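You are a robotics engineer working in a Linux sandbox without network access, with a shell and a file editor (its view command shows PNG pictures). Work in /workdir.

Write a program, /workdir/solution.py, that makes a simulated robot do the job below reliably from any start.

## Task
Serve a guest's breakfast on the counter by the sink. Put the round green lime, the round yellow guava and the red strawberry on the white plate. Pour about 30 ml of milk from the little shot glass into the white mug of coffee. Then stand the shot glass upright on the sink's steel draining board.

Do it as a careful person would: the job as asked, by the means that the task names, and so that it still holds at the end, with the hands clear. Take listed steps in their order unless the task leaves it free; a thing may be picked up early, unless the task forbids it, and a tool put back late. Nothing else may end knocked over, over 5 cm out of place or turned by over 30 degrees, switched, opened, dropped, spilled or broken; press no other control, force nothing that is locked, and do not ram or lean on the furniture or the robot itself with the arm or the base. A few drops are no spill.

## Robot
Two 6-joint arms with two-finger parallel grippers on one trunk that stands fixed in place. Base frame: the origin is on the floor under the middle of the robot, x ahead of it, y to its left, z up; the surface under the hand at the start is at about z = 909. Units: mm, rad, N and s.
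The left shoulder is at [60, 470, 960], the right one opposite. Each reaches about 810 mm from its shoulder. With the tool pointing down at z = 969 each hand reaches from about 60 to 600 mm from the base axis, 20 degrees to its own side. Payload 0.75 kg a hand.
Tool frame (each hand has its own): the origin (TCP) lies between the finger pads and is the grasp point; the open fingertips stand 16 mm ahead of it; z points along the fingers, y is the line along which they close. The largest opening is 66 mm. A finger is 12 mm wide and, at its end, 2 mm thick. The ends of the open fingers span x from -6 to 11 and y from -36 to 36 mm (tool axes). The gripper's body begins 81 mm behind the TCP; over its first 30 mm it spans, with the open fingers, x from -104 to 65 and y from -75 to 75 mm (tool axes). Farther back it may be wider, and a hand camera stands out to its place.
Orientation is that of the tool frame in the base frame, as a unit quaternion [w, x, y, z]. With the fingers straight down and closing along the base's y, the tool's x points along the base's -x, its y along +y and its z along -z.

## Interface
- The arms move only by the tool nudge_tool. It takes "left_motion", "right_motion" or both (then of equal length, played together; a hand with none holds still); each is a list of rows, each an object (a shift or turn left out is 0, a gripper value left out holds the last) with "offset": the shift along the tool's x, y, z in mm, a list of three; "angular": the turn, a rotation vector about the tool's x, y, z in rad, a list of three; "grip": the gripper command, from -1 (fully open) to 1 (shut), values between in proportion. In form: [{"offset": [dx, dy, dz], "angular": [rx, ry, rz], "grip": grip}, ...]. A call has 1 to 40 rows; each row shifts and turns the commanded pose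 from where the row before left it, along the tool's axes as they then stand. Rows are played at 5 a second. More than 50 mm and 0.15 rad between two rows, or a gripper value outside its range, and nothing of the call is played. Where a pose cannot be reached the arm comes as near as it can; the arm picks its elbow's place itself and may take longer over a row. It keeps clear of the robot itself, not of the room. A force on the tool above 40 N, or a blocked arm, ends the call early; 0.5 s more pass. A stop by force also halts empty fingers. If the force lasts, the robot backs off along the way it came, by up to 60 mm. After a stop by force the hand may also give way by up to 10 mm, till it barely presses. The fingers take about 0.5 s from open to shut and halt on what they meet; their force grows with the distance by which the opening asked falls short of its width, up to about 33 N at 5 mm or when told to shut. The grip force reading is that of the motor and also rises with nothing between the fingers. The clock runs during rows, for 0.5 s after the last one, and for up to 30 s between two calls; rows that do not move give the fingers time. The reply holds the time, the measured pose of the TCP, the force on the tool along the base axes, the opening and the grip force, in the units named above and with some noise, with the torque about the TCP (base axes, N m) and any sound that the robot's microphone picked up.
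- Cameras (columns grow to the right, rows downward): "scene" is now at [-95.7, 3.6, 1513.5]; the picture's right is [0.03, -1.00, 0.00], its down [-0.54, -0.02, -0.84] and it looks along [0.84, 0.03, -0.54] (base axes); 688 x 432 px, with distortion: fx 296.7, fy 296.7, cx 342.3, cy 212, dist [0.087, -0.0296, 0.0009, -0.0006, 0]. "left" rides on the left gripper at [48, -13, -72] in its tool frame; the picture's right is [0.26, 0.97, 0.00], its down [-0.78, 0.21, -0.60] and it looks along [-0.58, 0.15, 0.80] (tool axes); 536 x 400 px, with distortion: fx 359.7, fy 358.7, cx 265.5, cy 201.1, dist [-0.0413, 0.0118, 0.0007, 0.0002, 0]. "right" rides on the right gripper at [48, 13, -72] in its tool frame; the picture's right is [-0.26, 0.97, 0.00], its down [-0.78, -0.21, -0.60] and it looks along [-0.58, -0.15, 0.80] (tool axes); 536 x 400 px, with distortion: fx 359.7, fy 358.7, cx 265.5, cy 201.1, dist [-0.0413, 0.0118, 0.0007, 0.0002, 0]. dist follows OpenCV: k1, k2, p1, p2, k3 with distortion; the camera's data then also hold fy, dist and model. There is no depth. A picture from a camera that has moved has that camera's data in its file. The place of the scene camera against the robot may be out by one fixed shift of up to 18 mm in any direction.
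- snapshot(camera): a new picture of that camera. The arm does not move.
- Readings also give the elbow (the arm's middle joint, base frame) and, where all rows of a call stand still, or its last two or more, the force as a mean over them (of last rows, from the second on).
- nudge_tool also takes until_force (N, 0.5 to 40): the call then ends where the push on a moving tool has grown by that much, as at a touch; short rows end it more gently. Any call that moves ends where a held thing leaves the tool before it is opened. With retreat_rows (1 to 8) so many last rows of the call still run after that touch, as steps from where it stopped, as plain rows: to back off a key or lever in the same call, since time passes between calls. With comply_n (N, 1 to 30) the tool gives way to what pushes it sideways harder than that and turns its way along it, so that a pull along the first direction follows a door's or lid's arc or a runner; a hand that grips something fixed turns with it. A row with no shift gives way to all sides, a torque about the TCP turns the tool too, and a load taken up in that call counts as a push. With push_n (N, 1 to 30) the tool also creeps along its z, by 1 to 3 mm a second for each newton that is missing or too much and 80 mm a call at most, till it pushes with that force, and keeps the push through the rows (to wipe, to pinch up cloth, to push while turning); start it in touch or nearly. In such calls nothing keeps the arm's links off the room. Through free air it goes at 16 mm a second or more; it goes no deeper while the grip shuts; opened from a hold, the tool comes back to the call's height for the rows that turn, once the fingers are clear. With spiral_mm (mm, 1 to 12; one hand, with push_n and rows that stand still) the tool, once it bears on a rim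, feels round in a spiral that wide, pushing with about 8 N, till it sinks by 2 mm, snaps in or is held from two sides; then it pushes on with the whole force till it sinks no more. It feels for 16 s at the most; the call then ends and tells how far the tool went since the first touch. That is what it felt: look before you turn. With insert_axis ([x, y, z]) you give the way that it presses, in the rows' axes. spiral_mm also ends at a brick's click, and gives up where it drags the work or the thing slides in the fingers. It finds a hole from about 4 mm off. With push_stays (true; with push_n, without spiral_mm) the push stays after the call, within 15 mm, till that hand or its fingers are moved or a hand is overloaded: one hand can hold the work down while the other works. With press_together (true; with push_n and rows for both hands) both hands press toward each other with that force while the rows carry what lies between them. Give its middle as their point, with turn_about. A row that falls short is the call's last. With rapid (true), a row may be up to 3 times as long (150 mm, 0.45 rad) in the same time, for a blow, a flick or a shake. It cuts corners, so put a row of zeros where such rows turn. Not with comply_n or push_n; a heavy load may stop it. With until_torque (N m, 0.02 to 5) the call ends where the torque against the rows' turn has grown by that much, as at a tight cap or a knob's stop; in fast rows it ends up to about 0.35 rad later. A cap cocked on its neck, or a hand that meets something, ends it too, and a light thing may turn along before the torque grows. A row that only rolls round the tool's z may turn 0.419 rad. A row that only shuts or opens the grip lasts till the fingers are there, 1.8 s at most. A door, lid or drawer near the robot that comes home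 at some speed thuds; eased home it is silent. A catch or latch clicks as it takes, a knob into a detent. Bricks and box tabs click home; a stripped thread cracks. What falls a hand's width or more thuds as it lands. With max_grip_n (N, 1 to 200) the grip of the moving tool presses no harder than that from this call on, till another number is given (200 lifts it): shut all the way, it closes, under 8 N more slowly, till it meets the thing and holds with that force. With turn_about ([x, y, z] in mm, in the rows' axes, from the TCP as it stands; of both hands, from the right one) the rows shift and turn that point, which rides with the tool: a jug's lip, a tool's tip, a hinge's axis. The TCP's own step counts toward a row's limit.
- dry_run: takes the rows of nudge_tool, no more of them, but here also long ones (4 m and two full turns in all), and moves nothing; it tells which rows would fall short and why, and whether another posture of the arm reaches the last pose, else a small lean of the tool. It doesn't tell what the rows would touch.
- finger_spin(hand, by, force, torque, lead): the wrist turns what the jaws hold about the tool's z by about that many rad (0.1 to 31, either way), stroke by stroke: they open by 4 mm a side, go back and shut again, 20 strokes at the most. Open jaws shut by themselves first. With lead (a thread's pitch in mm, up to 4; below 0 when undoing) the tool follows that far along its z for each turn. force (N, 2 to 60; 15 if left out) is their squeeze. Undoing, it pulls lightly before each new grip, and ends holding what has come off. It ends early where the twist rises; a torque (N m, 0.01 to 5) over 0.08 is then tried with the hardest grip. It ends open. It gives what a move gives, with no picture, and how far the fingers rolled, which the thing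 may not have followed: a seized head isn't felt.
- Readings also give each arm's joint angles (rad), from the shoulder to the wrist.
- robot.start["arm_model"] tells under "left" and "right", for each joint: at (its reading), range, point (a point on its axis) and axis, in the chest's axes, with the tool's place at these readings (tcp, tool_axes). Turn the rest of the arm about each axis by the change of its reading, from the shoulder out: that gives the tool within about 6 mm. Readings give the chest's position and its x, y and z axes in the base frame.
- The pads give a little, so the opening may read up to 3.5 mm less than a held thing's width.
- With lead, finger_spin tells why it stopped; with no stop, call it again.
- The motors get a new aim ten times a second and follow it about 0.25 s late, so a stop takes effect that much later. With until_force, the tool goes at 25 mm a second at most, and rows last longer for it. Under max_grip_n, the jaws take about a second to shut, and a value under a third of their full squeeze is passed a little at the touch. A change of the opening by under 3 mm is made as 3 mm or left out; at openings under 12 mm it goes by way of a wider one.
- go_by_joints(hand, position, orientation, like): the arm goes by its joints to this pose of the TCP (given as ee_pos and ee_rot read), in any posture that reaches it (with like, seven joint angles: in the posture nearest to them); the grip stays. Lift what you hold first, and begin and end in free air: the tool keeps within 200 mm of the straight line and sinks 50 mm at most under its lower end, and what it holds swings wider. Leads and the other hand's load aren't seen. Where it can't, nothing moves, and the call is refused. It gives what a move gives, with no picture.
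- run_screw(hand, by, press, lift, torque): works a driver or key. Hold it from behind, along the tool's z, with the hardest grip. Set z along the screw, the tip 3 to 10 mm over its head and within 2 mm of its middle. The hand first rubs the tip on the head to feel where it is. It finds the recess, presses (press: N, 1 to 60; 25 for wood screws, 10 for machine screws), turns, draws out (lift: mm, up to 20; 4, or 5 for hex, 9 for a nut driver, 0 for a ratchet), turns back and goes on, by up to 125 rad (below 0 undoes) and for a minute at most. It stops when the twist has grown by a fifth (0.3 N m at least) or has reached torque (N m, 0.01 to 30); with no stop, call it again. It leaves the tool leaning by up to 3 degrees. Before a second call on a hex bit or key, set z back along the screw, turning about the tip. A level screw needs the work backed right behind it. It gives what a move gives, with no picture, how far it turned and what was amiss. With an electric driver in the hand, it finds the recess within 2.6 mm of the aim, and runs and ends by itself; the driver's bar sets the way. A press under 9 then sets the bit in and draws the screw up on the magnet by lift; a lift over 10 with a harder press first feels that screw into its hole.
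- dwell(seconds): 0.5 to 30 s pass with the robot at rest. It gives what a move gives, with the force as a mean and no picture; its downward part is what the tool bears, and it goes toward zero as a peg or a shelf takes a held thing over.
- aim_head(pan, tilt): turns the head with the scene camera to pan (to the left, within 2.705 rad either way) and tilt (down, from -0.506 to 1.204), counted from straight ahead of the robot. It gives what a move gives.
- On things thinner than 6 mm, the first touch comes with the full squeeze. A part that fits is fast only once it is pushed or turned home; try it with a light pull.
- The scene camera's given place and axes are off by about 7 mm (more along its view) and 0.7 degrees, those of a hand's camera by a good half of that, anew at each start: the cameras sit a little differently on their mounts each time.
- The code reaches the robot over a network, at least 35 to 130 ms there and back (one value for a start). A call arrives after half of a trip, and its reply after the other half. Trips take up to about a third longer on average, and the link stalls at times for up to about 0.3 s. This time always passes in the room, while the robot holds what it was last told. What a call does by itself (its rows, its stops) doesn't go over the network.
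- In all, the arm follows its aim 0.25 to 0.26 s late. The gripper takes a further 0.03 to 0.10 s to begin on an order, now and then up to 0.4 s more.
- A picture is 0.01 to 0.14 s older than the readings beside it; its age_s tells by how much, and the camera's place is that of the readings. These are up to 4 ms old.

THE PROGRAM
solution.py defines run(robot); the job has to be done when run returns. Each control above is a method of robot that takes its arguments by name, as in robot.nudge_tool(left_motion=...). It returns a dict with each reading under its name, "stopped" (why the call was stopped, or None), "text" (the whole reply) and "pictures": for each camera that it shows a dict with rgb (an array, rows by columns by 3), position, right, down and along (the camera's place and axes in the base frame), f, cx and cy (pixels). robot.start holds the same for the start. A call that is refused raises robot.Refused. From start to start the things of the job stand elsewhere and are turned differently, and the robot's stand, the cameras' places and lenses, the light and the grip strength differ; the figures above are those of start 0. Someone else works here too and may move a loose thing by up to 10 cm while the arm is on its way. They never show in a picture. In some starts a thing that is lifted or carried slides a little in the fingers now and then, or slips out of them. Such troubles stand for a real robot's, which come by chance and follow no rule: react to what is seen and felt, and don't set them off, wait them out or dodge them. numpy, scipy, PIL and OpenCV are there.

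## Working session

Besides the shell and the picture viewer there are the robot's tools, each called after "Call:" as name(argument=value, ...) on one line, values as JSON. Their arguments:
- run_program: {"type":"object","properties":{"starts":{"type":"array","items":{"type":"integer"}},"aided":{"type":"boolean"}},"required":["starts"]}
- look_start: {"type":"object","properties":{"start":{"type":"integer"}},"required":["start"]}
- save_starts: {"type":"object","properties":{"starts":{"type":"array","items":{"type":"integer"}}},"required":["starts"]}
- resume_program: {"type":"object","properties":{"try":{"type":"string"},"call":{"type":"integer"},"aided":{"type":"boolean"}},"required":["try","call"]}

Start 0 reads:
t: 0.0
left_ee_pos: [300.8, 469.6, 1157.8]
left_ee_rot: [-0.004, -0.001, 1.0, 0.001]
left_ft_force: [0.1, 0.2, -0.8]
left_ft_torque: [0.0, -0.01, -0.05]
left_opening: 66.1
left_grip_force: 0.1
left_joint angles: [0.002, -0.335, 0.0, 1.585, -0.002, 1.901, 0.002]
left_elbow: [18.2, 470.1, 1263.0]
right_ee_pos: [270.7, -228.8, 1218.7]
right_ee_rot: [-0.003, 0.0, 1.0, -0.003]
right_ft_force: [-0.4, -1.6, -1.4]
right_ft_torque: [0.02, -0.01, 0.03]
right_opening: 66.1
right_grip_force: 0.0
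right_joint angles: [0.853, 0.03, 0.0, 0.977, 0.0, 2.143, 0.853]
right_elbow: [105.0, -418.0, 1258.0]
chest position: [0.0, -0.1, 960.0]
chest axes: [[1.0, -0.0002, 0.0], [0.0002, 1.0, 0.0], [0.0, 0.0, 1.0]]
head pan, tilt: [0.031, 0.569]
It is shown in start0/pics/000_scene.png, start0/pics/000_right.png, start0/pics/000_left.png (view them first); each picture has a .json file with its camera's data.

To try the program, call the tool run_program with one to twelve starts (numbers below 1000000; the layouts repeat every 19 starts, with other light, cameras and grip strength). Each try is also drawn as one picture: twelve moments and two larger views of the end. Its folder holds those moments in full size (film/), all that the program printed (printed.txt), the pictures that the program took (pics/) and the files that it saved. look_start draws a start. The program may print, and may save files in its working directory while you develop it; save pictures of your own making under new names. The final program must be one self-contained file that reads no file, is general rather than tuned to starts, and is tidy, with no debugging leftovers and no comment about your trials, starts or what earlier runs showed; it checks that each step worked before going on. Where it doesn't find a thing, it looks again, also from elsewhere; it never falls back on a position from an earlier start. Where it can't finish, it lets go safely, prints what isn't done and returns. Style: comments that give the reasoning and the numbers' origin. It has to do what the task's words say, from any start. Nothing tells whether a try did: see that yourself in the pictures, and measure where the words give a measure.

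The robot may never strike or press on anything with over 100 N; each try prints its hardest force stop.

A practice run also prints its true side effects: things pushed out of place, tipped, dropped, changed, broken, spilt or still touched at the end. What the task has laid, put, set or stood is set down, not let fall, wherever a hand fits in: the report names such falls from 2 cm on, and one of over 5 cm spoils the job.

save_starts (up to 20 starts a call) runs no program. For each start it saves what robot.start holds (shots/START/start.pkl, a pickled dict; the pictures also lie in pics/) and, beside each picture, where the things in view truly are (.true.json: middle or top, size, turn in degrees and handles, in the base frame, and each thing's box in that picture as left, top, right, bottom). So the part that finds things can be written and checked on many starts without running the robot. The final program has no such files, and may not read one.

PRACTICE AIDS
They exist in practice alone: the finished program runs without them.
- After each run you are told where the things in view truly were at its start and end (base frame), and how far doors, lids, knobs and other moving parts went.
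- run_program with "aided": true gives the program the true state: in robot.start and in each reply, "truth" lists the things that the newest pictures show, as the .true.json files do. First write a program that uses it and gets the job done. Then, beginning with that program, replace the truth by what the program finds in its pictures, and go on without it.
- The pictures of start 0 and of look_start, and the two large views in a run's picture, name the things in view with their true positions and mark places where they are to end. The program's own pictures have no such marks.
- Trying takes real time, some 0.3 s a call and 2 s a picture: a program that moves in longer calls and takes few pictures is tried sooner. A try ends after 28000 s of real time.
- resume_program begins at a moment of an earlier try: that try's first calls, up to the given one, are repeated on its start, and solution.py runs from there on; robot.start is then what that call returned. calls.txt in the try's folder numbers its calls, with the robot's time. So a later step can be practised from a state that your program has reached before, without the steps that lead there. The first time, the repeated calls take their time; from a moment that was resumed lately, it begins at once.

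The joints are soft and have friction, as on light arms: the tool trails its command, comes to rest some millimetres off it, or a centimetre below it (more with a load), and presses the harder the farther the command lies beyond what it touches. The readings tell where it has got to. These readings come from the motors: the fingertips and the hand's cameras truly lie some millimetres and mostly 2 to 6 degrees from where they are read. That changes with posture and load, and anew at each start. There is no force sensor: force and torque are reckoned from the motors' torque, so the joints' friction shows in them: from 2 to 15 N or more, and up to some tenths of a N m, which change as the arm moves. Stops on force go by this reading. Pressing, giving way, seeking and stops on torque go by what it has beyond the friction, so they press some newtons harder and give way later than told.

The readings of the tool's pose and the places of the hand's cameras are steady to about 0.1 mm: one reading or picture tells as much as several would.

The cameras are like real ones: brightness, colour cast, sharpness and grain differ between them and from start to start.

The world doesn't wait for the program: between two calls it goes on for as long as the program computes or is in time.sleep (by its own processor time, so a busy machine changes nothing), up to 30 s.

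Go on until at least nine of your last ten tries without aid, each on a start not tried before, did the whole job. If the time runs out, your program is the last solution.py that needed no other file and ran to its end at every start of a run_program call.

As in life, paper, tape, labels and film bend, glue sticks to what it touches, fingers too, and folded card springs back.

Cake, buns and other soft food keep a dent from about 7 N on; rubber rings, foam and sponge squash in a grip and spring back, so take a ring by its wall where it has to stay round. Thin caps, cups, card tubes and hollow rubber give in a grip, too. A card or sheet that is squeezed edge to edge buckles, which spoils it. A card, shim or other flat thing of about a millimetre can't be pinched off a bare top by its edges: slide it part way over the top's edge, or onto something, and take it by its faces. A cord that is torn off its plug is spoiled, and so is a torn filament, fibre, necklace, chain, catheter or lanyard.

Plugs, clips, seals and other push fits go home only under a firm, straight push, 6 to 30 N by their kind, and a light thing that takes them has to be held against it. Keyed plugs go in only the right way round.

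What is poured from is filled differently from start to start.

```bash
cd /workdir; ls -laR . | head -50; for f in start0/pics/*.json; do echo $f; cat $f; echo; done; nproc; free -g; python3 -c "import cv2, scipy, numpy; print(cv2.__version__, scipy.__version__, numpy.__version__)"
```

```text
.:
total 16
drwxr-xr-x  4 agent agent 4096 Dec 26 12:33 .
drwxr-xr-x 22 root  root  4096 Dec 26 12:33 ..
drwxr-xr-x  2 agent agent 4096 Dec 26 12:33 pics
drwxr-xr-x  3 agent agent 4096 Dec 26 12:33 start0

./pics:
total 8
drwxr-xr-x 2 agent agent 4096 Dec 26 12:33 .
drwxr-xr-x 4 agent agent 4096 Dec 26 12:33 ..

./start0:
total 12
drwxr-xr-x 3 agent agent 4096 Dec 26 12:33 .
drwxr-xr-x 4 agent agent 4096 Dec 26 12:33 ..
drwxr-xr-x 2 agent agent 4096 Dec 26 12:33 pics

./start0/pics:
total 1036
drwxr-xr-x 2 agent agent   4096 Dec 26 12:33 .
drwxr-xr-x 3 agent agent   4096 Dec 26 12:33 ..
-rw-r--r-- 1 agent agent    274 Jan  1  1970 000_left.json
-rw-r--r-- 1 agent agent 331712 Jan  1  1970 000_left.png
-rw-r--r-- 1 agent agent    276 Jan  1  1970 000_right.json
-rw-r--r-- 1 agent agent 322017 Jan  1  1970 000_right.png
-rw-r--r-- 1 agent agent    272 Jan  1  1970 000_scene.json
-rw-r--r-- 1 agent agent 380965 Jan  1  1970 000_scene.png
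start0/pics/000_left.json
{"position": [252.9, 458.6, 1230.5], "right": [-0.2574, 0.9663, 0.0034], "down": [0.7785, 0.2053, 0.5931], "along": [0.5724, 0.1552, -0.8051], "f": 359.7, "cx": 265.5, "cy": 201.1, "fy": 358.7, "dist": [-0.0413, 0.0118, 0.0007, 0.0002, 0], "model": "radial", "age_s": 0.134}
start0/pics/000_right.json
{"position": [221.7, -215.8, 1291.2], "right": [0.2563, 0.9666, -0.0068], "down": [0.7779, -0.2021, 0.595], "along": [0.5737, -0.1578, -0.8037], "f": 359.7, "cx": 265.5, "cy": 201.1, "fy": 358.7, "dist": [-0.0413, 0.0118, 0.0007, 0.0002, 0], "model": "radial", "age_s": 0.118}
start0/pics/000_scene.json
{"position": [-95.7, 3.6, 1513.5], "right": [0.0319, -0.9995, 0.0], "down": [-0.5384, -0.0172, -0.8425], "along": [0.8421, 0.0269, -0.5387], "f": 296.7, "cx": 342.3, "cy": 212.0, "fy": 296.7, "dist": [0.087, -0.0296, 0.0009, -0.0006, 0], "model": "radial", "age_s": 0.111}
2
               total        used        free      shared  buff/cache   available
Mem:               3           0           3           0           0           3
Swap:              0           0           0
4.12.0 1.16.1 2.3.5
```

View /workdir/start0/pics/000_scene.png

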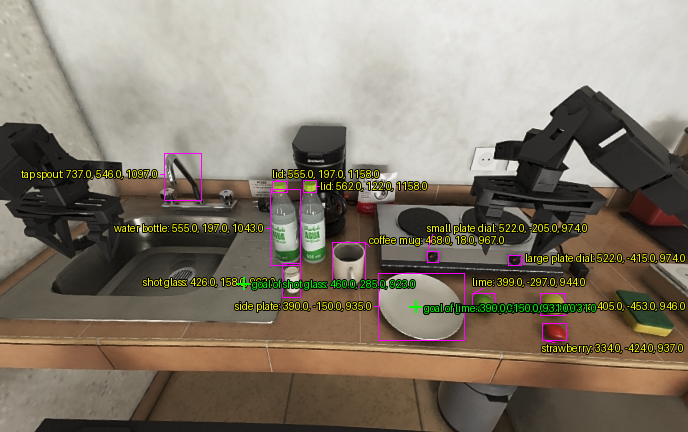

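View /workdir/start0/pics/000_right.png

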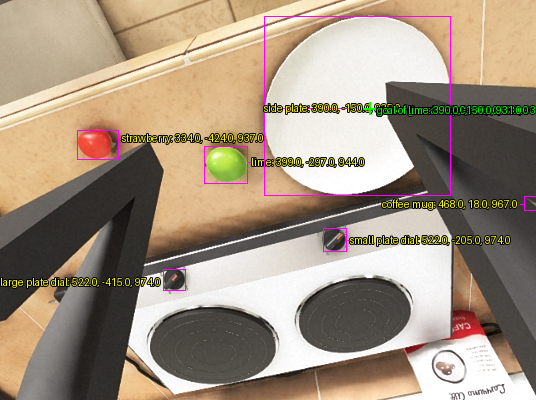

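View /workdir/start0/pics/000_left.png

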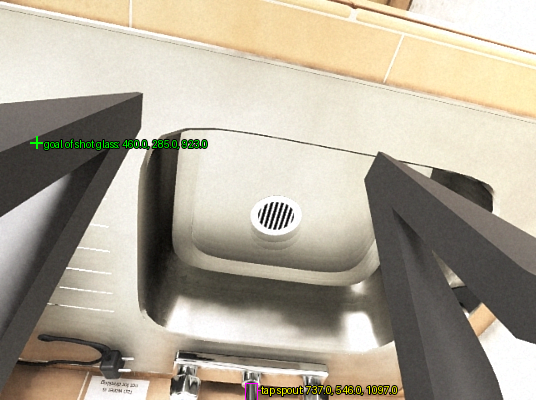

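Call:
save_starts(starts=[0,1,2,3,4,5,6,7,8,9,10,11,12,13,14,15,16,17,18])

```text
shots/0: start.pkl, pics/000_scene.true.json, pics/000_right.true.json, pics/000_left.true.json
shots/1: start.pkl, pics/000_scene.true.json, pics/000_right.true.json, pics/000_left.true.json
shots/2: start.pkl, pics/000_scene.true.json, pics/000_right.true.json, pics/000_left.true.json
shots/3: start.pkl, pics/000_scene.true.json, pics/000_right.true.json, pics/000_left.true.json
shots/4: start.pkl, pics/000_scene.true.json, pics/000_right.true.json, pics/000_left.true.json
shots/5: start.pkl, pics/000_scene.true.json, pics/000_right.true.json, pics/000_left.true.json
shots/6: start.pkl, pics/000_scene.true.json, pics/000_right.true.json, pics/000_left.true.json
shots/7: start.pkl, pics/000_scene.true.json, pics/000_right.true.json, pics/000_left.true.json
shots/8: start.pkl, pics/000_scene.true.json, pics/000_right.true.json, pics/000_left.true.json
shots/9: start.pkl, pics/000_scene.true.json, pics/000_right.true.json, pics/000_left.true.json
shots/10: start.pkl, pics/000_scene.true.json, pics/000_right.true.json, pics/000_left.true.json
shots/11: start.pkl, pics/000_scene.true.json, pics/000_right.true.json, pics/000_left.true.json
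shots/12: start.pkl, pics/000_scene.true.json, pics/000_right.true.json, pics/000_left.true.json
shots/13: start.pkl, pics/000_scene.true.json, pics/000_right.true.json, pics/000_left.true.json
shots/14: start.pkl, pics/000_scene.true.json, pics/000_right.true.json, pics/000_left.true.json
shots/15: start.pkl, pics/000_scene.true.json, pics/000_right.true.json, pics/000_left.true.json
shots/16: start.pkl, pics/000_scene.true.json, pics/000_right.true.json, pics/000_left.true.json
shots/17: start.pkl, pics/000_scene.true.json, pics/000_right.true.json, pics/000_left.true.json
shots/18: start.pkl, pics/000_scene.true.json, pics/000_right.true.json, pics/000_left.true.json
```

```bash
cd /workdir; ls shots/0 shots/0/pics; cat shots/0/pics/000_scene.true.json; echo; python3 -c "
import pickle
d=pickle.load(open('shots/0/start.pkl','rb'))
for k,v in d.items():
    if k=='pictures':
        for c,p in v.items():
            print(c,{kk:(vv if kk!='rgb' else vv.shape) for kk,vv in p.items()})
    else: print(k,repr(v))
"
```

```text
shots/0:
pics
start.pkl

shots/0/pics:
000_left.json
000_left.png
000_left.true.json
000_right.json
000_right.png
000_right.true.json
000_scene.json
000_scene.png
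000_scene.true.json
{"time_s": 0.0, "things": [{"name": "strawberry", "centre": [334.0, -424.0, 937.0], "size": [37.0, 29.0, 29.0], "yaw": -126.0, "tilt": 0, "foot_top_z": [923.0, 952.0], "box": [542, 323, 566, 340]}, {"name": "side plate", "top": [390.0, -150.0, 931.0], "size": [105.0, 105.0], "yaw": -90.0}, {"name": "guava", "centre": [405.0, -453.0, 946.0], "size": [50.0, 44.0, 46.0], "yaw": -74.0, "tilt": 0, "foot_top_z": [923.0, 969.0], "box": [540, 293, 565, 315]}, {"name": "lime", "centre": [399.0, -297.0, 944.0], "size": [45.0, 39.0, 41.0], "yaw": 75.0, "tilt": 0, "foot_top_z": [923.0, 964.0], "box": [472, 293, 495, 311]}, {"name": "shot glass", "centre": [426.0, 158.0, 963.0], "size": [40.0, 40.0, 80.0], "yaw": 91.0, "tilt": 0, "foot_top_z": [923.0, 1003.0], "box": [282, 263, 300, 297]}, {"name": "coffee mug", "centre": [468.0, 18.0, 967.0], "size": [118.0, 80.0, 88.0], "yaw": -170.0, "tilt": 0, "foot_top_z": [923.0, 1011.0], "handles": [[416.0, 8.0, 969.0]], "box": [332, 242, 365, 287]}, {"name": "draining board", "top": [460.0, 285.0, 923.0], "size": [140.0, 200.0], "yaw": -90.0}, {"name": "side plate", "centre": [390.0, -150.0, 935.0], "size": [194.0, 184.0, 23.0], "yaw": -90.0, "tilt": 0, "foot_top_z": [923.0, 946.0], "box": [378, 273, 464, 340]}, {"name": "small plate dial", "centre": [522.0, -205.0, 974.0], "handles": [[520.0, -205.0, 977.0]], "moves": "turns", "axis": [0.53, 0.0, -0.85], "pivot": [526.0, -205.0, 968.0], "now": 0.0, "shut_open": [0.0, 240.0], "box": [427, 251, 438, 262]}, {"name": "lid", "centre": [555.0, 197.0, 1158.0], "size": [33.0, 33.0, 16.0], "yaw": -115.0, "tilt": 0, "foot_top_z": [1150.0, 1166.0], "box": [272, 181, 287, 192]}, {"name": "water bottle", "centre": [555.0, 197.0, 1043.0], "size": [66.0, 66.0, 240.0], "yaw": -115.0, "tilt":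 0, "foot_top_z": [923.0, 1163.0], "box": [270, 189, 300, 265]}, {"name": "large plate dial", "centre": [522.0, -415.0, 974.0], "handles": [[520.0, -415.0, 977.0]], "moves": "turns", "axis": [0.53, 0.0, -0.85], "pivot": [525.0, -415.0, 968.0], "now": 0.0, "shut_open": [0.0, 240.0], "box": [508, 255, 521, 265]}, {"name": "lid", "centre": [562.0, 122.0, 1158.0], "size": [33.0, 33.0, 16.0], "yaw": -85.0, "tilt": 0, "foot_top_z": [1150.0, 1166.0], "box": [303, 180, 316, 192]}, {"name": "tap spout", "centre": [737.0, 546.0, 1097.0], "handles": [[761.0, 552.0, 1095.0]], "moves": "turns", "axis": [0.0, 0.0, 1.0], "pivot": [815.0, 565.0, 925.0], "now": 0.0, "shut_open": [-60.0, 45.0], "box": [164, 153, 201, 200]}]}
stopped None
text 't: 0.0\nleft_ee_pos: [300.8, 469.6, 1157.8]\nleft_ee_rot: [-0.004, -0.001, 1.0, 0.001]\nleft_ft_force: [0.1, 0.2, -0.8]\nleft_ft_torque: [0.0, -0.01, -0.05]\nleft_opening: 66.1\nleft_grip_force: 0.1\nleft_joint angles: [0.002, -0.335, 0.0, 1.585, -0.002, 1.901, 0.002]\nleft_elbow: [18.2, 470.1, 1263.0]\nright_ee_pos: [270.7, -228.8, 1218.7]\nright_ee_rot: [-0.003, 0.0, 1.0, -0.003]\nright_ft_force: [-0.4, -1.6, -1.4]\nright_ft_torque: [0.02, -0.01, 0.03]\nright_opening: 66.1\nright_grip_force: 0.0\nright_joint angles: [0.853, 0.03, 0.0, 0.977, 0.0, 2.143, 0.853]\nright_elbow: [105.0, -418.0, 1258.0]\nchest position: [0.0, -0.1, 960.0]\nchest axes: [[1.0, -0.0002, 0.0], [0.0002, 1.0, 0.0], [0.0, 0.0, 1.0]]\nhead pan, tilt: [0.031, 0.569]'
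t 0.0
left_ee_pos [300.8, 469.6, 1157.8]
left_ee_rot [-0.004, -0.001, 1.0, 0.001]
left_ft_force [0.1, 0.2, -0.8]
left_ft_torque [0.0, -0.01, -0.05]
left_opening 66.1
left_grip_force 0.1
left_joint angles [0.002, -0.335, 0.0, 1.585, -0.002, 1.901, 0.002]
left_elbow [18.2, 470.1, 1263.0]
right_ee_pos [270.7, -228.8, 1218.7]
right_ee_rot [-0.003, 0.0, 1.0, -0.003]
right_ft_force [-0.4, -1.6, -1.4]
right_ft_torque [0.02, -0.01, 0.03]
right_opening 66.1
right_grip_force 0.0
right_joint angles [0.853, 0.03, 0.0, 0.977, 0.0, 2.143, 0.853]
right_elbow [105.0, -418.0, 1258.0]
chest position [0.0, -0.1, 960.0]
chest axes [[1.0, -0.0002, 0.0], [0.0002, 1.0, 0.0], [0.0, 0.0, 1.0]]
head pan, tilt [0.031, 0.569]
scene {'position': array([ -95.7,    3.6, 1513.5]), 'right': array([ 0.0319, -0.9995,  0.    ]), 'down': array([-0.5384, -0.0172, -0.8425]), 'along': array([ 0.8421,  0.0269, -0.5387]), 'f': 296.7, 'cx': 342.3, 'cy': 212.0, 'fy': 296.7, 'dist': array([ 0.087 , -0.0296,  0.0009, -0.0006,  0.    ]), 'model': 'radial', 'age_s': 0.111, 'rgb': (432, 688, 3)}
right {'position': array([ 221.7, -215.8, 1291.2]), 'right': array([ 0.2563,  0.9666, -0.0068]), 'down': array([ 0.7779, -0.2021,  0.595 ]), 'along': array([ 0.5737, -0.1578, -0.8037]), 'f': 359.7, 'cx': 265.5, 'cy': 201.1, 'fy': 358.7, 'dist': array([-0.0413,  0.0118,  0.0007,  0.0002,  0.    ]), 'model': 'radial', 'age_s': 0.118, 'rgb': (400, 536, 3)}
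left {'position': array([ 252.9,  458.6, 1230.5]), 'right': array([-0.2574,  0.9663,  0.0034]), 'down': array([0.7785, 0.2053, 0.5931]), 'along': array([ 0.5724,  0.1552, -0.8051]), 'f': 359.7, 'cx': 265.5, 'cy': 201.1, 'fy': 358.7, 'dist': array([-0.0413,  0.0118,  0.0007,  0.0002,  0.    ]), 'model': 'radial', 'age_s': 0.134, 'rgb': (400, 536, 3)}
arm_model {'left': {'at': [0.00192, -0.33528, 0.0, 1.58441, -0.00122, 1.89997, 0.00227], 'range': [[-3.05433, 3.05433], [-1.81514, 1.22173], [0.0, 0.0], [0.03491, 3.10669], [-3.05433, 3.05433], [-1.8326, 2.19911], [-3.05433, 3.05433]], 'point': [[60.0, 470.0, -48.1], [60.0, 470.0, 0.0], [60.0, 470.0, 0.0], [17.5, 470.1, 302.9], [207.3, 469.7, 366.1], [302.1, 469.6, 397.7], [301.3, 469.7, 293.0]], 'axis': [[0.0, 0.0, -1.0], [0.0019, 1.0, 0.0], [0.0, 0.0, 0.0], [0.0019, 1.0, 0.0], [-0.9487, 0.0018, -0.3161], [0.0015, 1.0, 0.0012], [0.0075, -0.0012, 1.0]], 'slides': [False, False, False, False, False, False, False], 'tcp': [300.7, 469.8, 198.0], 'tool_axes': [[-1.0, -0.0017, 0.0067], [-0.0016, 1.0, 0.0012], [-0.0067, 0.0012, -1.0]]}, 'right': {'at': [0.85294, 0.02967, 0.0, 0.97686, 0.00017, 2.14379, 0.85259], 'range': [[-3.05433, 3.05433], [-1.81514, 1.22173], [0.0, 0.0], [0.03491, 3.10669], [-3.05433, 3.05433], [-1.8326, 2.19911], [-3.05433, 3.05433]], 'point': [[60.0, -470.0, -48.0], [60.0, -470.0, 0.0], [60.0, -470.0, 0.0], [105.0, -418.5, 298.1], [216.2, -291.2, 405.1], [271.7, -227.5, 458.5], [271.1, -228.2, 353.8]], 'axis': [[0.0, 0.0, 1.0], [-0.7532, 0.6578, 0.0], [0.0, 0.0, 0.0], [-0.7532, 0.6578, 0.0], [0.5558, 0.6365, 0.5348], [-0.7533, 0.6577, 0.0001], [-0.0057, -0.0065, -1.0]], 'slides': [False, False, False, False, False, False, False], 'tcp': [270.7, -228.8, 258.8], 'tool_axes': [[-1.0, 0.0005, 0.0049], [0.0004, 1.0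, -0.0065], [-0.005, -0.0065, -1.0]]}}
```

```bash
cd /workdir; cat > tab.py <<'E'
import json,pickle,numpy as np
for s in range(19):
    d=pickle.load(open(f'shots/{s}/start.pkl','rb'))
    T={}
    for c in ['scene','right','left']:
        for t in json.load(open(f'shots/{s}/pics/000_{c}.true.json'))['things']:
            k=t['name']+('_top' if 'top' in t else '')
            if k in('lid','water bottle'): k+=str(t['centre'])
            T.setdefault(k,t)
    print('==',s,d['left_ee_pos'],d['right_ee_pos'],d['head pan, tilt'],d['pictures']['scene']['position'],d['pictures']['scene']['f'],d['pictures']['left']['f'],d['chest position'])
    for k,t in sorted(T.items()):
        if 'dial' in k or k.startswith('lid'): continue
        print('   ',k,t.get('centre',t.get('top')),t.get('size'),t.get('yaw'),t.get('handles',''))
E
python3 tab.py
python3 -c "
from PIL import Image
ims=[Image.open(f'shots/{s}/pics/000_scene.png') for s in range(19)]
for k in range(0,19,6):
    W=Image.new('RGB',(688*2,432*3))
    for i,im in enumerate(ims[k:k+6]): W.paste(im,((i%2)*688,(i//2)*432))
    W.save(f'pics/m{k}.png')
"
```

```text
== 0 [300.8, 469.6, 1157.8] [270.7, -228.8, 1218.7] [0.031, 0.569] [ -95.7    3.6 1513.5] 296.7 359.7 [0.0, -0.1, 960.0]
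    coffee mug [468.0, 18.0, 967.0] [118.0, 80.0, 88.0] -170.0 [[416.0, 8.0, 969.0]]
    draining board_top [460.0, 285.0, 923.0] [140.0, 200.0] -90.0 
    guava [405.0, -453.0, 946.0] [50.0, 44.0, 46.0] -74.0 
    lime [399.0, -297.0, 944.0] [45.0, 39.0, 41.0] 75.0 
    shot glass [426.0, 158.0, 963.0] [40.0, 40.0, 80.0] 91.0 
    side plate [390.0, -150.0, 935.0] [194.0, 184.0, 23.0] -90.0 
    side plate_top [390.0, -150.0, 931.0] [105.0, 105.0] -90.0 
    strawberry [334.0, -424.0, 937.0] [37.0, 29.0, 29.0] -126.0 
    tap spout [737.0, 546.0, 1097.0] None None [[761.0, 552.0, 1095.0]]
    water bottle[555.0, 197.0, 1043.0] [555.0, 197.0, 1043.0] [66.0, 66.0, 240.0] -115.0 
== 1 [300.4, 469.7, 1158.5] [279.4, -218.5, 1218.9] [-0.124, 0.712] [-103.5  -12.9 1498. ] 322.4 359.7 [-0.2, 0.1, 959.9]
    coffee mug [386.0, 38.0, 967.0] [118.0, 80.0, 88.0] 29.0 [[432.0, 64.0, 969.0]]
    draining board_top [410.0, 285.0, 923.0] [140.0, 200.0] -90.0 
    guava [395.0, -362.0, 946.0] [50.0, 44.0, 46.0] -22.0 
    hot plate [590.0, -300.0, 957.0] [470.0, 270.0, 68.0] -90.0 
    lime [307.0, -292.0, 944.0] [45.0, 39.0, 41.0] 113.0 
    shot glass [405.0, 150.0, 963.0] [40.0, 40.0, 80.0] -86.0 
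    side plate [340.0, -150.0, 935.0] [194.0, 184.0, 23.0] -90.0 
    side plate_top [340.0, -150.0, 931.0] [105.0, 105.0] -90.0 
    strawberry [291.0, -517.0, 937.0] [37.0, 29.0, 29.0] -151.0 
    tap spout [687.0, 546.0, 1097.0] None None [[711.0, 552.0, 1095.0]]
    water bottle[505.0, 197.0, 1043.0] [505.0, 197.0, 1043.0] [66.0, 66.0, 240.0] -115.0 
    water bottle[512.0, 122.0, 1043.0] [512.0, 122.0, 1043.0] [66.0, 66.0, 240.0] -85.0 
== 2 [300.4, 470.4, 1158.5] [267.1, -233.0, 1218.7] [-0.119, 0.661] [-100.8  -12.6 1503.3] 293.6 359.7 [-0.1, -0.1, 960.0]
    coffee mug [443.0, 50.0, 967.0] [118.0, 80.0, 88.0] 104.0 [[430.0, 102.0, 969.0]]
    draining board_top [460.0, 285.0, 923.0] [140.0, 200.0] -90.0 
    guava [452.0, -381.0, 946.0] [50.0, 44.0, 46.0] 106.0 
    lime [336.0, -358.0, 944.0] [45.0, 39.0, 41.0] -40.0 
    shot glass [320.0, 84.0, 963.0] [40.0, 40.0, 80.0] 0.0 
    side plate [390.0, -150.0, 935.0] [194.0, 184.0, 23.0] -90.0 
    side plate_top [390.0, -150.0, 931.0] [105.0, 105.0] -90.0 
    strawberry [358.0, -430.0, 937.0] [37.0, 29.0, 29.0] 17.0 
    tap spout [737.0, 546.0, 1097.0] None None [[761.0, 552.0, 1095.0]]
    water bottle[555.0, 197.0, 1043.0] [555.0, 197.0, 1043.0] [66.0, 66.0, 240.0] -115.0 
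== 3 [300.7, 470.3, 1157.8] [294.4, -198.3, 1217.9] [-0.079, 0.672] [-100.9   -8.3 1502.3] 312.1 359.7 [0.0, -0.1, 960.1]
    coffee mug [410.0, 101.0, 967.0] [118.0, 80.0, 88.0] 104.0 [[398.0, 153.0, 969.0]]
    draining board_top [410.0, 335.0, 923.0] [140.0, 200.0] -90.0 
    guava [387.0, -401.0, 946.0] [50.0, 44.0, 46.0] 71.0 
    hot plate [590.0, -250.0, 957.0] [470.0, 270.0, 68.0] -90.0 
    lime [268.0, -285.0, 944.0] [45.0, 39.0, 41.0] -88.0 
    shot glass [285.0, 178.0, 963.0] [40.0, 40.0, 80.0] -169.0 
    side plate [323.0, -124.0, 935.0] [194.0, 184.0, 23.0] 177.0 
    side plate_top [323.0, -124.0, 931.0] [105.0, 105.0] 177.0 
    strawberry [386.0, -267.0, 937.0] [37.0, 29.0, 29.0] 33.0 
    tap spout [687.0, 596.0, 1097.0] None None [[711.0, 602.0, 1095.0]]
    water bottle[505.0, 247.0, 1043.0] [505.0, 247.0, 1043.0] [66.0, 66.0, 240.0] -115.0 
    water bottle[512.0, 172.0, 1043.0] [512.0, 172.0, 1043.0] [66.0, 66.0, 240.0] -85.0 
== 4 [300.1, 470.0, 1158.3] [270.8, -228.5, 1219.0] [-0.056, 0.745] [-104.8   -5.8 1494.6] 285.7 359.7 [0.0, 0.0, 960.0]
    coffee mug [432.0, -26.0, 967.0] [118.0, 80.0, 88.0] -81.0 [[440.0, -78.0, 969.0]]
    draining board_top [510.0, 235.0, 923.0] [140.0, 200.0] -90.0 
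    guava [451.0, -359.0, 946.0] [50.0, 44.0, 46.0] 97.0 
    lime [375.0, -372.0, 944.0] [45.0, 39.0, 41.0] 173.0 
    shot glass [389.0, 77.0, 963.0] [40.0, 40.0, 80.0] -12.0 
    side plate [440.0, -200.0, 935.0] [194.0, 184.0, 23.0] -90.0 
    side plate_top [440.0, -200.0, 931.0] [105.0, 105.0] -90.0 
    strawberry [362.0, -557.0, 937.0] [37.0, 29.0, 29.0] -91.0 
== 5 [300.3, 470.1, 1158.1] [283.9, -347.7, 1219.4] [-0.089, 0.871] [-113.4   -8.4 1482.3] 343.4 359.7 [-0.0, -0.1, 960.0]
    coffee mug [379.0, -18.0, 967.0] [118.0, 80.0, 88.0] -22.0 [[428.0, -39.0, 969.0]]
    draining board_top [410.0, 235.0, 923.0] [140.0, 200.0] -90.0 
    guava [365.0, -381.0, 946.0] [50.0, 44.0, 46.0] -19.0 
    hot plate [590.0, -350.0, 957.0] [470.0, 270.0, 68.0] -90.0 
    hot plate plug [480.0, -646.0, 940.0] [34.0, 36.0, 45.0] 104.0 
    lime [387.0, -448.0, 944.0] [45.0, 39.0, 41.0] 89.0 
    shot glass [361.0, 84.0, 963.0] [40.0, 40.0, 80.0] -113.0 
    side plate [340.0, -200.0, 935.0] [194.0, 184.0, 23.0] -90.0 
    side plate_top [340.0, -200.0, 931.0] [105.0, 105.0] -90.0 
    sponge [350.0, -690.0, 939.0] None None 
    strawberry [302.0, -498.0, 937.0] [37.0, 29.0, 29.0] -27.0 
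    tap spout [687.0, 496.0, 1097.0] None None [[711.0, 502.0, 1095.0]]
    water bottle[505.0, 147.0, 1043.0] [505.0, 147.0, 1043.0] [66.0, 66.0, 240.0] -115.0 
== 6 [300.0, 469.7, 1158.1] [268.5, -231.1, 1218.6] [-0.007, 0.7] [-1.0200e+02 -7.0000e-01  1.4993e+03] 296.9 359.7 [-0.1, 0.1, 959.9]
    coffee mug [511.0, -47.0, 967.0] [118.0, 80.0, 88.0] 1.0 [[564.0, -46.0, 969.0]]
    draining board_top [510.0, 235.0, 923.0] [140.0, 200.0] -90.0 
    guava [455.0, -370.0, 946.0] [50.0, 44.0, 46.0] -88.0 
    lime [383.0, -389.0, 944.0] [45.0, 39.0, 41.0] 27.0 
    shot glass [383.0, 10.0, 963.0] [40.0, 40.0, 80.0] -47.0 
    side plate [440.0, -200.0, 935.0] [194.0, 184.0, 23.0] -90.0 
    side plate_top [440.0, -200.0, 931.0] [105.0, 105.0] -90.0 
    strawberry [449.0, -466.0, 937.0] [37.0, 29.0, 29.0] 76.0 
== 7 [300.5, 470.4, 1158.1] [300.4, -470.2, 1158.4] [0.077, 0.955] [-119.7    6.7 1474.7] 265.9 359.7 [0.3, 0.0, 960.0]
    coffee mug [374.0, 94.0, 967.0] [118.0, 80.0, 88.0] -64.0 [[397.0, 46.0, 969.0]]
    draining board_top [460.0, 335.0, 923.0] [140.0, 200.0] -90.0 
    guava [382.0, -342.0, 946.0] [50.0, 44.0, 46.0] -14.0 
    hot plate plug [530.0, -546.0, 940.0] [34.0, 36.0, 45.0] 104.0 
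    lime [387.0, -244.0, 944.0] [45.0, 39.0, 41.0] -153.0 
    shot glass [420.0, 208.0, 963.0] [40.0, 40.0, 80.0] -85.0 
    side plate [390.0, -100.0, 935.0] [194.0, 184.0, 23.0] -90.0 
    side plate_top [390.0, -100.0, 931.0] [105.0, 105.0] -90.0 
    sponge [400.0, -590.0, 939.0] None None 
    strawberry [360.0, -437.0, 937.0] [37.0, 29.0, 29.0] 15.0 
    water bottle[555.0, 247.0, 1043.0] [555.0, 247.0, 1043.0] [66.0, 66.0, 240.0] -115.0 
    water bottle[562.0, 172.0, 1043.0] [562.0, 172.0, 1043.0] [66.0, 66.0, 240.0] -85.0 
== 8 [300.3, 470.1, 1158.2] [288.1, -207.3, 1218.0] [-0.016, 0.7] [-102.    -1.6 1499.3] 267.9 359.7 [0.0, 0.1, 960.1]
    coffee mug [567.0, 54.0, 967.0] [118.0, 80.0, 88.0] 6.0 [[620.0, 60.0, 969.0]]
    draining board_top [610.0, 335.0, 923.0] [140.0, 200.0] -90.0 
    guava [609.0, -328.0, 946.0] [50.0, 44.0, 46.0] -125.0 
    lime [495.0, -280.0, 944.0] [45.0, 39.0, 41.0] -14.0 
    shot glass [594.0, 164.0, 963.0] [40.0, 40.0, 80.0] -51.0 
    side plate [533.0, -112.0, 935.0] [194.0, 184.0, 23.0] 4.0 
    side plate_top [533.0, -112.0, 931.0] [105.0, 105.0] 4.0 
    strawberry [477.0, -478.0, 937.0] [37.0, 29.0, 29.0] -69.0 
== 9 [300.4, 470.1, 1157.8] [280.5, -216.9, 1218.3] [-0.131, 0.73] [-104.7  -13.4 1496.1] 335.8 359.7 [0.1, 0.0, 959.9]
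    coffee mug [457.0, 50.0, 967.0] [118.0, 80.0, 88.0] 0.0 [[510.0, 50.0, 969.0]]
    draining board_top [460.0, 285.0, 923.0] [140.0, 200.0] -90.0 
    guava [444.0, -419.0, 946.0] [50.0, 44.0, 46.0] -168.0 
    lime [398.0, -267.0, 944.0] [45.0, 39.0, 41.0] 162.0 
    shot glass [388.0, 159.0, 963.0] [40.0, 40.0, 80.0] -122.0 
    side plate [377.0, -115.0, 935.0] [194.0, 184.0, 23.0] -2.0 
    side plate_top [377.0, -115.0, 931.0] [105.0, 105.0] -2.0 
    strawberry [328.0, -436.0, 937.0] [37.0, 29.0, 29.0] 108.0 
    tap spout [737.0, 546.0, 1097.0] None None [[761.0, 552.0, 1095.0]]
    water bottle[555.0, 197.0, 1043.0] [555.0, 197.0, 1043.0] [66.0, 66.0, 240.0] -115.0 
== 10 [300.2, 470.4, 1158.2] [300.5, -470.0, 1157.9] [-0.059, 0.637] [ -98.9   -6.5 1506.1] 329.5 359.7 [-0.0, -0.3, 959.9]
    coffee mug [445.0, 92.0, 967.0] [118.0, 80.0, 88.0] -18.0 [[496.0, 75.0, 969.0]]
    draining board_top [510.0, 335.0, 923.0] [140.0, 200.0] -90.0 
    guava [504.0, -247.0, 946.0] [50.0, 44.0, 46.0] 79.0 
    hot plate plug [580.0, -546.0, 940.0] [34.0, 36.0, 45.0] 104.0 
    lime [430.0, -230.0, 944.0] [45.0, 39.0, 41.0] 1.0 
    shot glass [457.0, 207.0, 963.0] [40.0, 40.0, 80.0] -141.0 
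    side plate_top [425.0, -91.0, 931.0] [105.0, 105.0] 6.0 
    sponge [450.0, -590.0, 939.0] None None 
    strawberry [457.0, -371.0, 937.0] [37.0, 29.0, 29.0] 129.0 
    water bottle[605.0, 247.0, 1043.0] [605.0, 247.0, 1043.0] [66.0, 66.0, 240.0] -115.0 
== 11 [300.2, 469.7, 1157.9] [287.0, -304.5, 1219.6] [-0.099, 0.949] [-119.5   -8.7 1475. ] 304.1 359.7 [-0.1, 0.0, 960.0]
    coffee mug [405.0, -2.0, 967.0] [118.0, 80.0, 88.0] 150.0 [[359.0, 25.0, 969.0]]
    draining board_top [460.0, 235.0, 923.0] [140.0, 200.0] -90.0 
    guava [360.0, -462.0, 946.0] [50.0, 44.0, 46.0] 106.0 
    hot plate [640.0, -350.0, 957.0] [470.0, 270.0, 68.0] -90.0 
    lime [331.0, -385.0, 944.0] [45.0, 39.0, 41.0] -167.0 
    shot glass [337.0, 104.0, 963.0] [40.0, 40.0, 80.0] -66.0 
    side plate [383.0, -232.0, 935.0] [194.0, 184.0, 23.0] -3.0 
    side plate_top [383.0, -232.0, 931.0] [105.0, 105.0] -3.0 
    strawberry [440.0, -468.0, 937.0] [37.0, 29.0, 29.0] -13.0 
    tap spout [737.0, 496.0, 1097.0] None None [[761.0, 502.0, 1095.0]]
    water bottle[555.0, 147.0, 1043.0] [555.0, 147.0, 1043.0] [66.0, 66.0, 240.0] -115.0 
== 12 [300.1, 470.4, 1158.3] [284.7, -307.6, 1218.8] [-0.202, 0.756] [-107.3  -20.3 1493.5] 264.7 359.7 [0.0, 0.2, 960.0]
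    coffee mug [456.0, 0.0, 967.0] [118.0, 80.0, 88.0] 72.0 [[473.0, 50.0, 969.0]]
    draining board_top [460.0, 235.0, 923.0] [140.0, 200.0] -90.0 
    guava [450.0, -425.0, 946.0] [50.0, 44.0, 46.0] 67.0 
    hot plate [640.0, -350.0, 957.0] [470.0, 270.0, 68.0] -90.0 
    lime [331.0, -346.0, 944.0] [45.0, 39.0, 41.0] 46.0 
    shot glass [330.0, 35.0, 963.0] [40.0, 40.0, 80.0] -37.0 
    side plate [390.0, -200.0, 935.0] [194.0, 184.0, 23.0] -90.0 
    side plate_top [390.0, -200.0, 931.0] [105.0, 105.0] -90.0 
    strawberry [318.0, -584.0, 937.0] [37.0, 29.0, 29.0] -131.0 
    tap spout [737.0, 496.0, 1097.0] None None [[761.0, 502.0, 1095.0]]
    water bottle[555.0, 147.0, 1043.0] [555.0, 147.0, 1043.0] [66.0, 66.0, 240.0] -115.0 
== 13 [300.3, 469.9, 1158.0] [300.9, -469.9, 1158.2] [-0.106, 0.531] [ -94.8  -11.9 1517.7] 328.3 359.7 [-0.1, -0.1, 960.0]
    coffee mug [543.0, 81.0, 967.0] [118.0, 80.0, 88.0] -156.0 [[494.0, 59.0, 969.0]]
    draining board_top [610.0, 335.0, 923.0] [140.0, 200.0] -90.0 
    guava [575.0, -273.0, 946.0] [50.0, 44.0, 46.0] 10.0 
    hot plate plug [680.0, -546.0, 940.0] [34.0, 36.0, 45.0] 104.0 
    lime [467.0, -245.0, 944.0] [45.0, 39.0, 41.0] -129.0 
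    shot glass [578.0, 185.0, 963.0] [40.0, 40.0, 80.0] -71.0 
    side plate_top [540.0, -100.0, 931.0] [105.0, 105.0] -90.0 
    sponge [550.0, -590.0, 939.0] None None 
    strawberry [488.0, -359.0, 937.0] [37.0, 29.0, 29.0] 100.0 
== 14 [300.1, 470.1, 1157.9] [300.1, -469.6, 1158.0] [-0.11, 0.548] [ -95.5  -12.4 1515.8] 293.0 359.7 [-0.2, -0.0, 960.0]
    coffee mug [491.0, 98.0, 967.0] [118.0, 80.0, 88.0] -110.0 [[473.0, 48.0, 969.0]]
    draining board_top [610.0, 335.0, 923.0] [140.0, 200.0] -90.0 
    guava [526.0, -243.0, 946.0] [50.0, 44.0, 46.0] 4.0 
    hot plate plug [680.0, -546.0, 940.0] [34.0, 36.0, 45.0] 104.0 
    lime [574.0, -354.0, 944.0] [45.0, 39.0, 41.0] -142.0 
    shot glass [614.0, 179.0, 963.0] [40.0, 40.0, 80.0] -126.0 
    side plate_top [519.0, -96.0, 931.0] [105.0, 105.0] -98.0 
    sponge [550.0, -590.0, 939.0] None None 
    strawberry [562.0, -436.0, 937.0] [37.0, 29.0, 29.0] 62.0 
== 15 [300.2, 470.4, 1158.1] [292.6, -200.4, 1217.7] [-0.236, 0.822] [-112.3  -22.7 1487. ] 299.2 359.7 [0.0, -0.1, 960.0]
    coffee mug [435.0, 110.0, 967.0] [118.0, 80.0, 88.0] -96.0 [[430.0, 57.0, 969.0]]
    draining board_top [460.0, 285.0, 923.0] [140.0, 200.0] -90.0 
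    guava [465.0, -454.0, 946.0] [50.0, 44.0, 46.0] -105.0 
    lime [360.0, -304.0, 944.0] [45.0, 39.0, 41.0] 85.0 
    shot glass [349.0, 73.0, 963.0] [40.0, 40.0, 80.0] 159.0 
    side plate [357.0, -66.0, 935.0] [194.0, 184.0, 23.0] -90.0 
    side plate_top [357.0, -66.0, 931.0] [105.0, 105.0] -90.0 
    strawberry [361.0, -433.0, 937.0] [37.0, 29.0, 29.0] 66.0 
    tap spout [737.0, 546.0, 1097.0] None None [[761.0, 552.0, 1095.0]]
    water bottle[555.0, 197.0, 1043.0] [555.0, 197.0, 1043.0] [66.0, 66.0, 240.0] -115.0 
== 16 [299.9, 470.4, 1158.1] [300.6, -470.0, 1158.2] [0.105, 0.75] [-105.6   10.7 1494. ] 292.0 359.7 [0.0, -0.1, 960.0]
    coffee mug [524.0, 91.0, 967.0] [118.0, 80.0, 88.0] 69.0 [[544.0, 140.0, 969.0]]
    draining board_top [610.0, 335.0, 923.0] [140.0, 200.0] -90.0 
    guava [593.0, -329.0, 946.0] [50.0, 44.0, 46.0] 62.0 
    hot plate plug [680.0, -546.0, 940.0] [34.0, 36.0, 45.0] 104.0 
    lime [519.0, -269.0, 944.0] [45.0, 39.0, 41.0] 145.0 
    shot glass [588.0, 200.0, 963.0] [40.0, 40.0, 80.0] 83.0 
    side plate_top [540.0, -100.0, 931.0] [105.0, 105.0] -90.0 
    sponge [550.0, -590.0, 939.0] None None 
    strawberry [469.0, -417.0, 937.0] [37.0, 29.0, 29.0] 171.0 
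== 17 [300.2, 470.2, 1158.1] [300.7, -470.3, 1158.6] [0.044, 0.518] [ -93.8    5.  1519.2] 267.0 359.7 [-0.0, 0.1, 960.2]
    coffee mug [554.0, 215.0, 967.0] [118.0, 80.0, 88.0] 92.0 [[552.0, 268.0, 969.0]]
    draining board_top [610.0, 335.0, 923.0] [140.0, 200.0] -90.0 
    guava [568.0, -276.0, 946.0] [50.0, 44.0, 46.0] 44.0 
    hot plate plug [680.0, -546.0, 940.0] [34.0, 36.0, 45.0] 104.0 
    lime [490.0, -340.0, 944.0] [45.0, 39.0, 41.0] 161.0 
    shot glass [500.0, 100.0, 963.0] [40.0, 40.0, 80.0] -8.0 
    side plate_top [531.0, -60.0, 931.0] [105.0, 105.0] 180.0 
    sponge [550.0, -590.0, 939.0] None None 
    strawberry [556.0, -436.0, 937.0] [37.0, 29.0, 29.0] -57.0 
== 18 [300.5, 469.9, 1157.8] [264.4, -324.4, 1219.6] [-0.291, 0.908] [-119.6  -26.2 1478.9] 277.4 359.7 [-0.1, -0.1, 960.1]
    coffee mug [382.0, -28.0, 967.0] [118.0, 80.0, 88.0] -153.0 [[335.0, -52.0, 969.0]]
    draining board_top [410.0, 235.0, 923.0] [140.0, 200.0] -90.0 
    guava [408.0, -479.0, 946.0] [50.0, 44.0, 46.0] -121.0 
    hot plate [590.0, -350.0, 957.0] [470.0, 270.0, 68.0] -90.0 
    lime [305.0, -405.0, 944.0] [45.0, 39.0, 41.0] -88.0 
    shot glass [353.0, 93.0, 963.0] [40.0, 40.0, 80.0] 146.0 
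    side plate [327.0, -210.0, 935.0] [194.0, 184.0, 23.0] 94.0 
    side plate_top [327.0, -210.0, 931.0] [105.0, 105.0] 94.0 
    sink stopper [550.0, 765.0, 937.0] [72.0, 72.0, 26.0] -90.0 
    strawberry [284.0, -464.0, 937.0] [37.0, 29.0, 29.0] 43.0 
    tap spout [687.0, 496.0, 1097.0] None None [[711.0, 502.0, 1095.0]]
    water bottle[505.0, 147.0, 1043.0] [505.0, 147.0, 1043.0] [66.0, 66.0, 240.0] -115.0 
```

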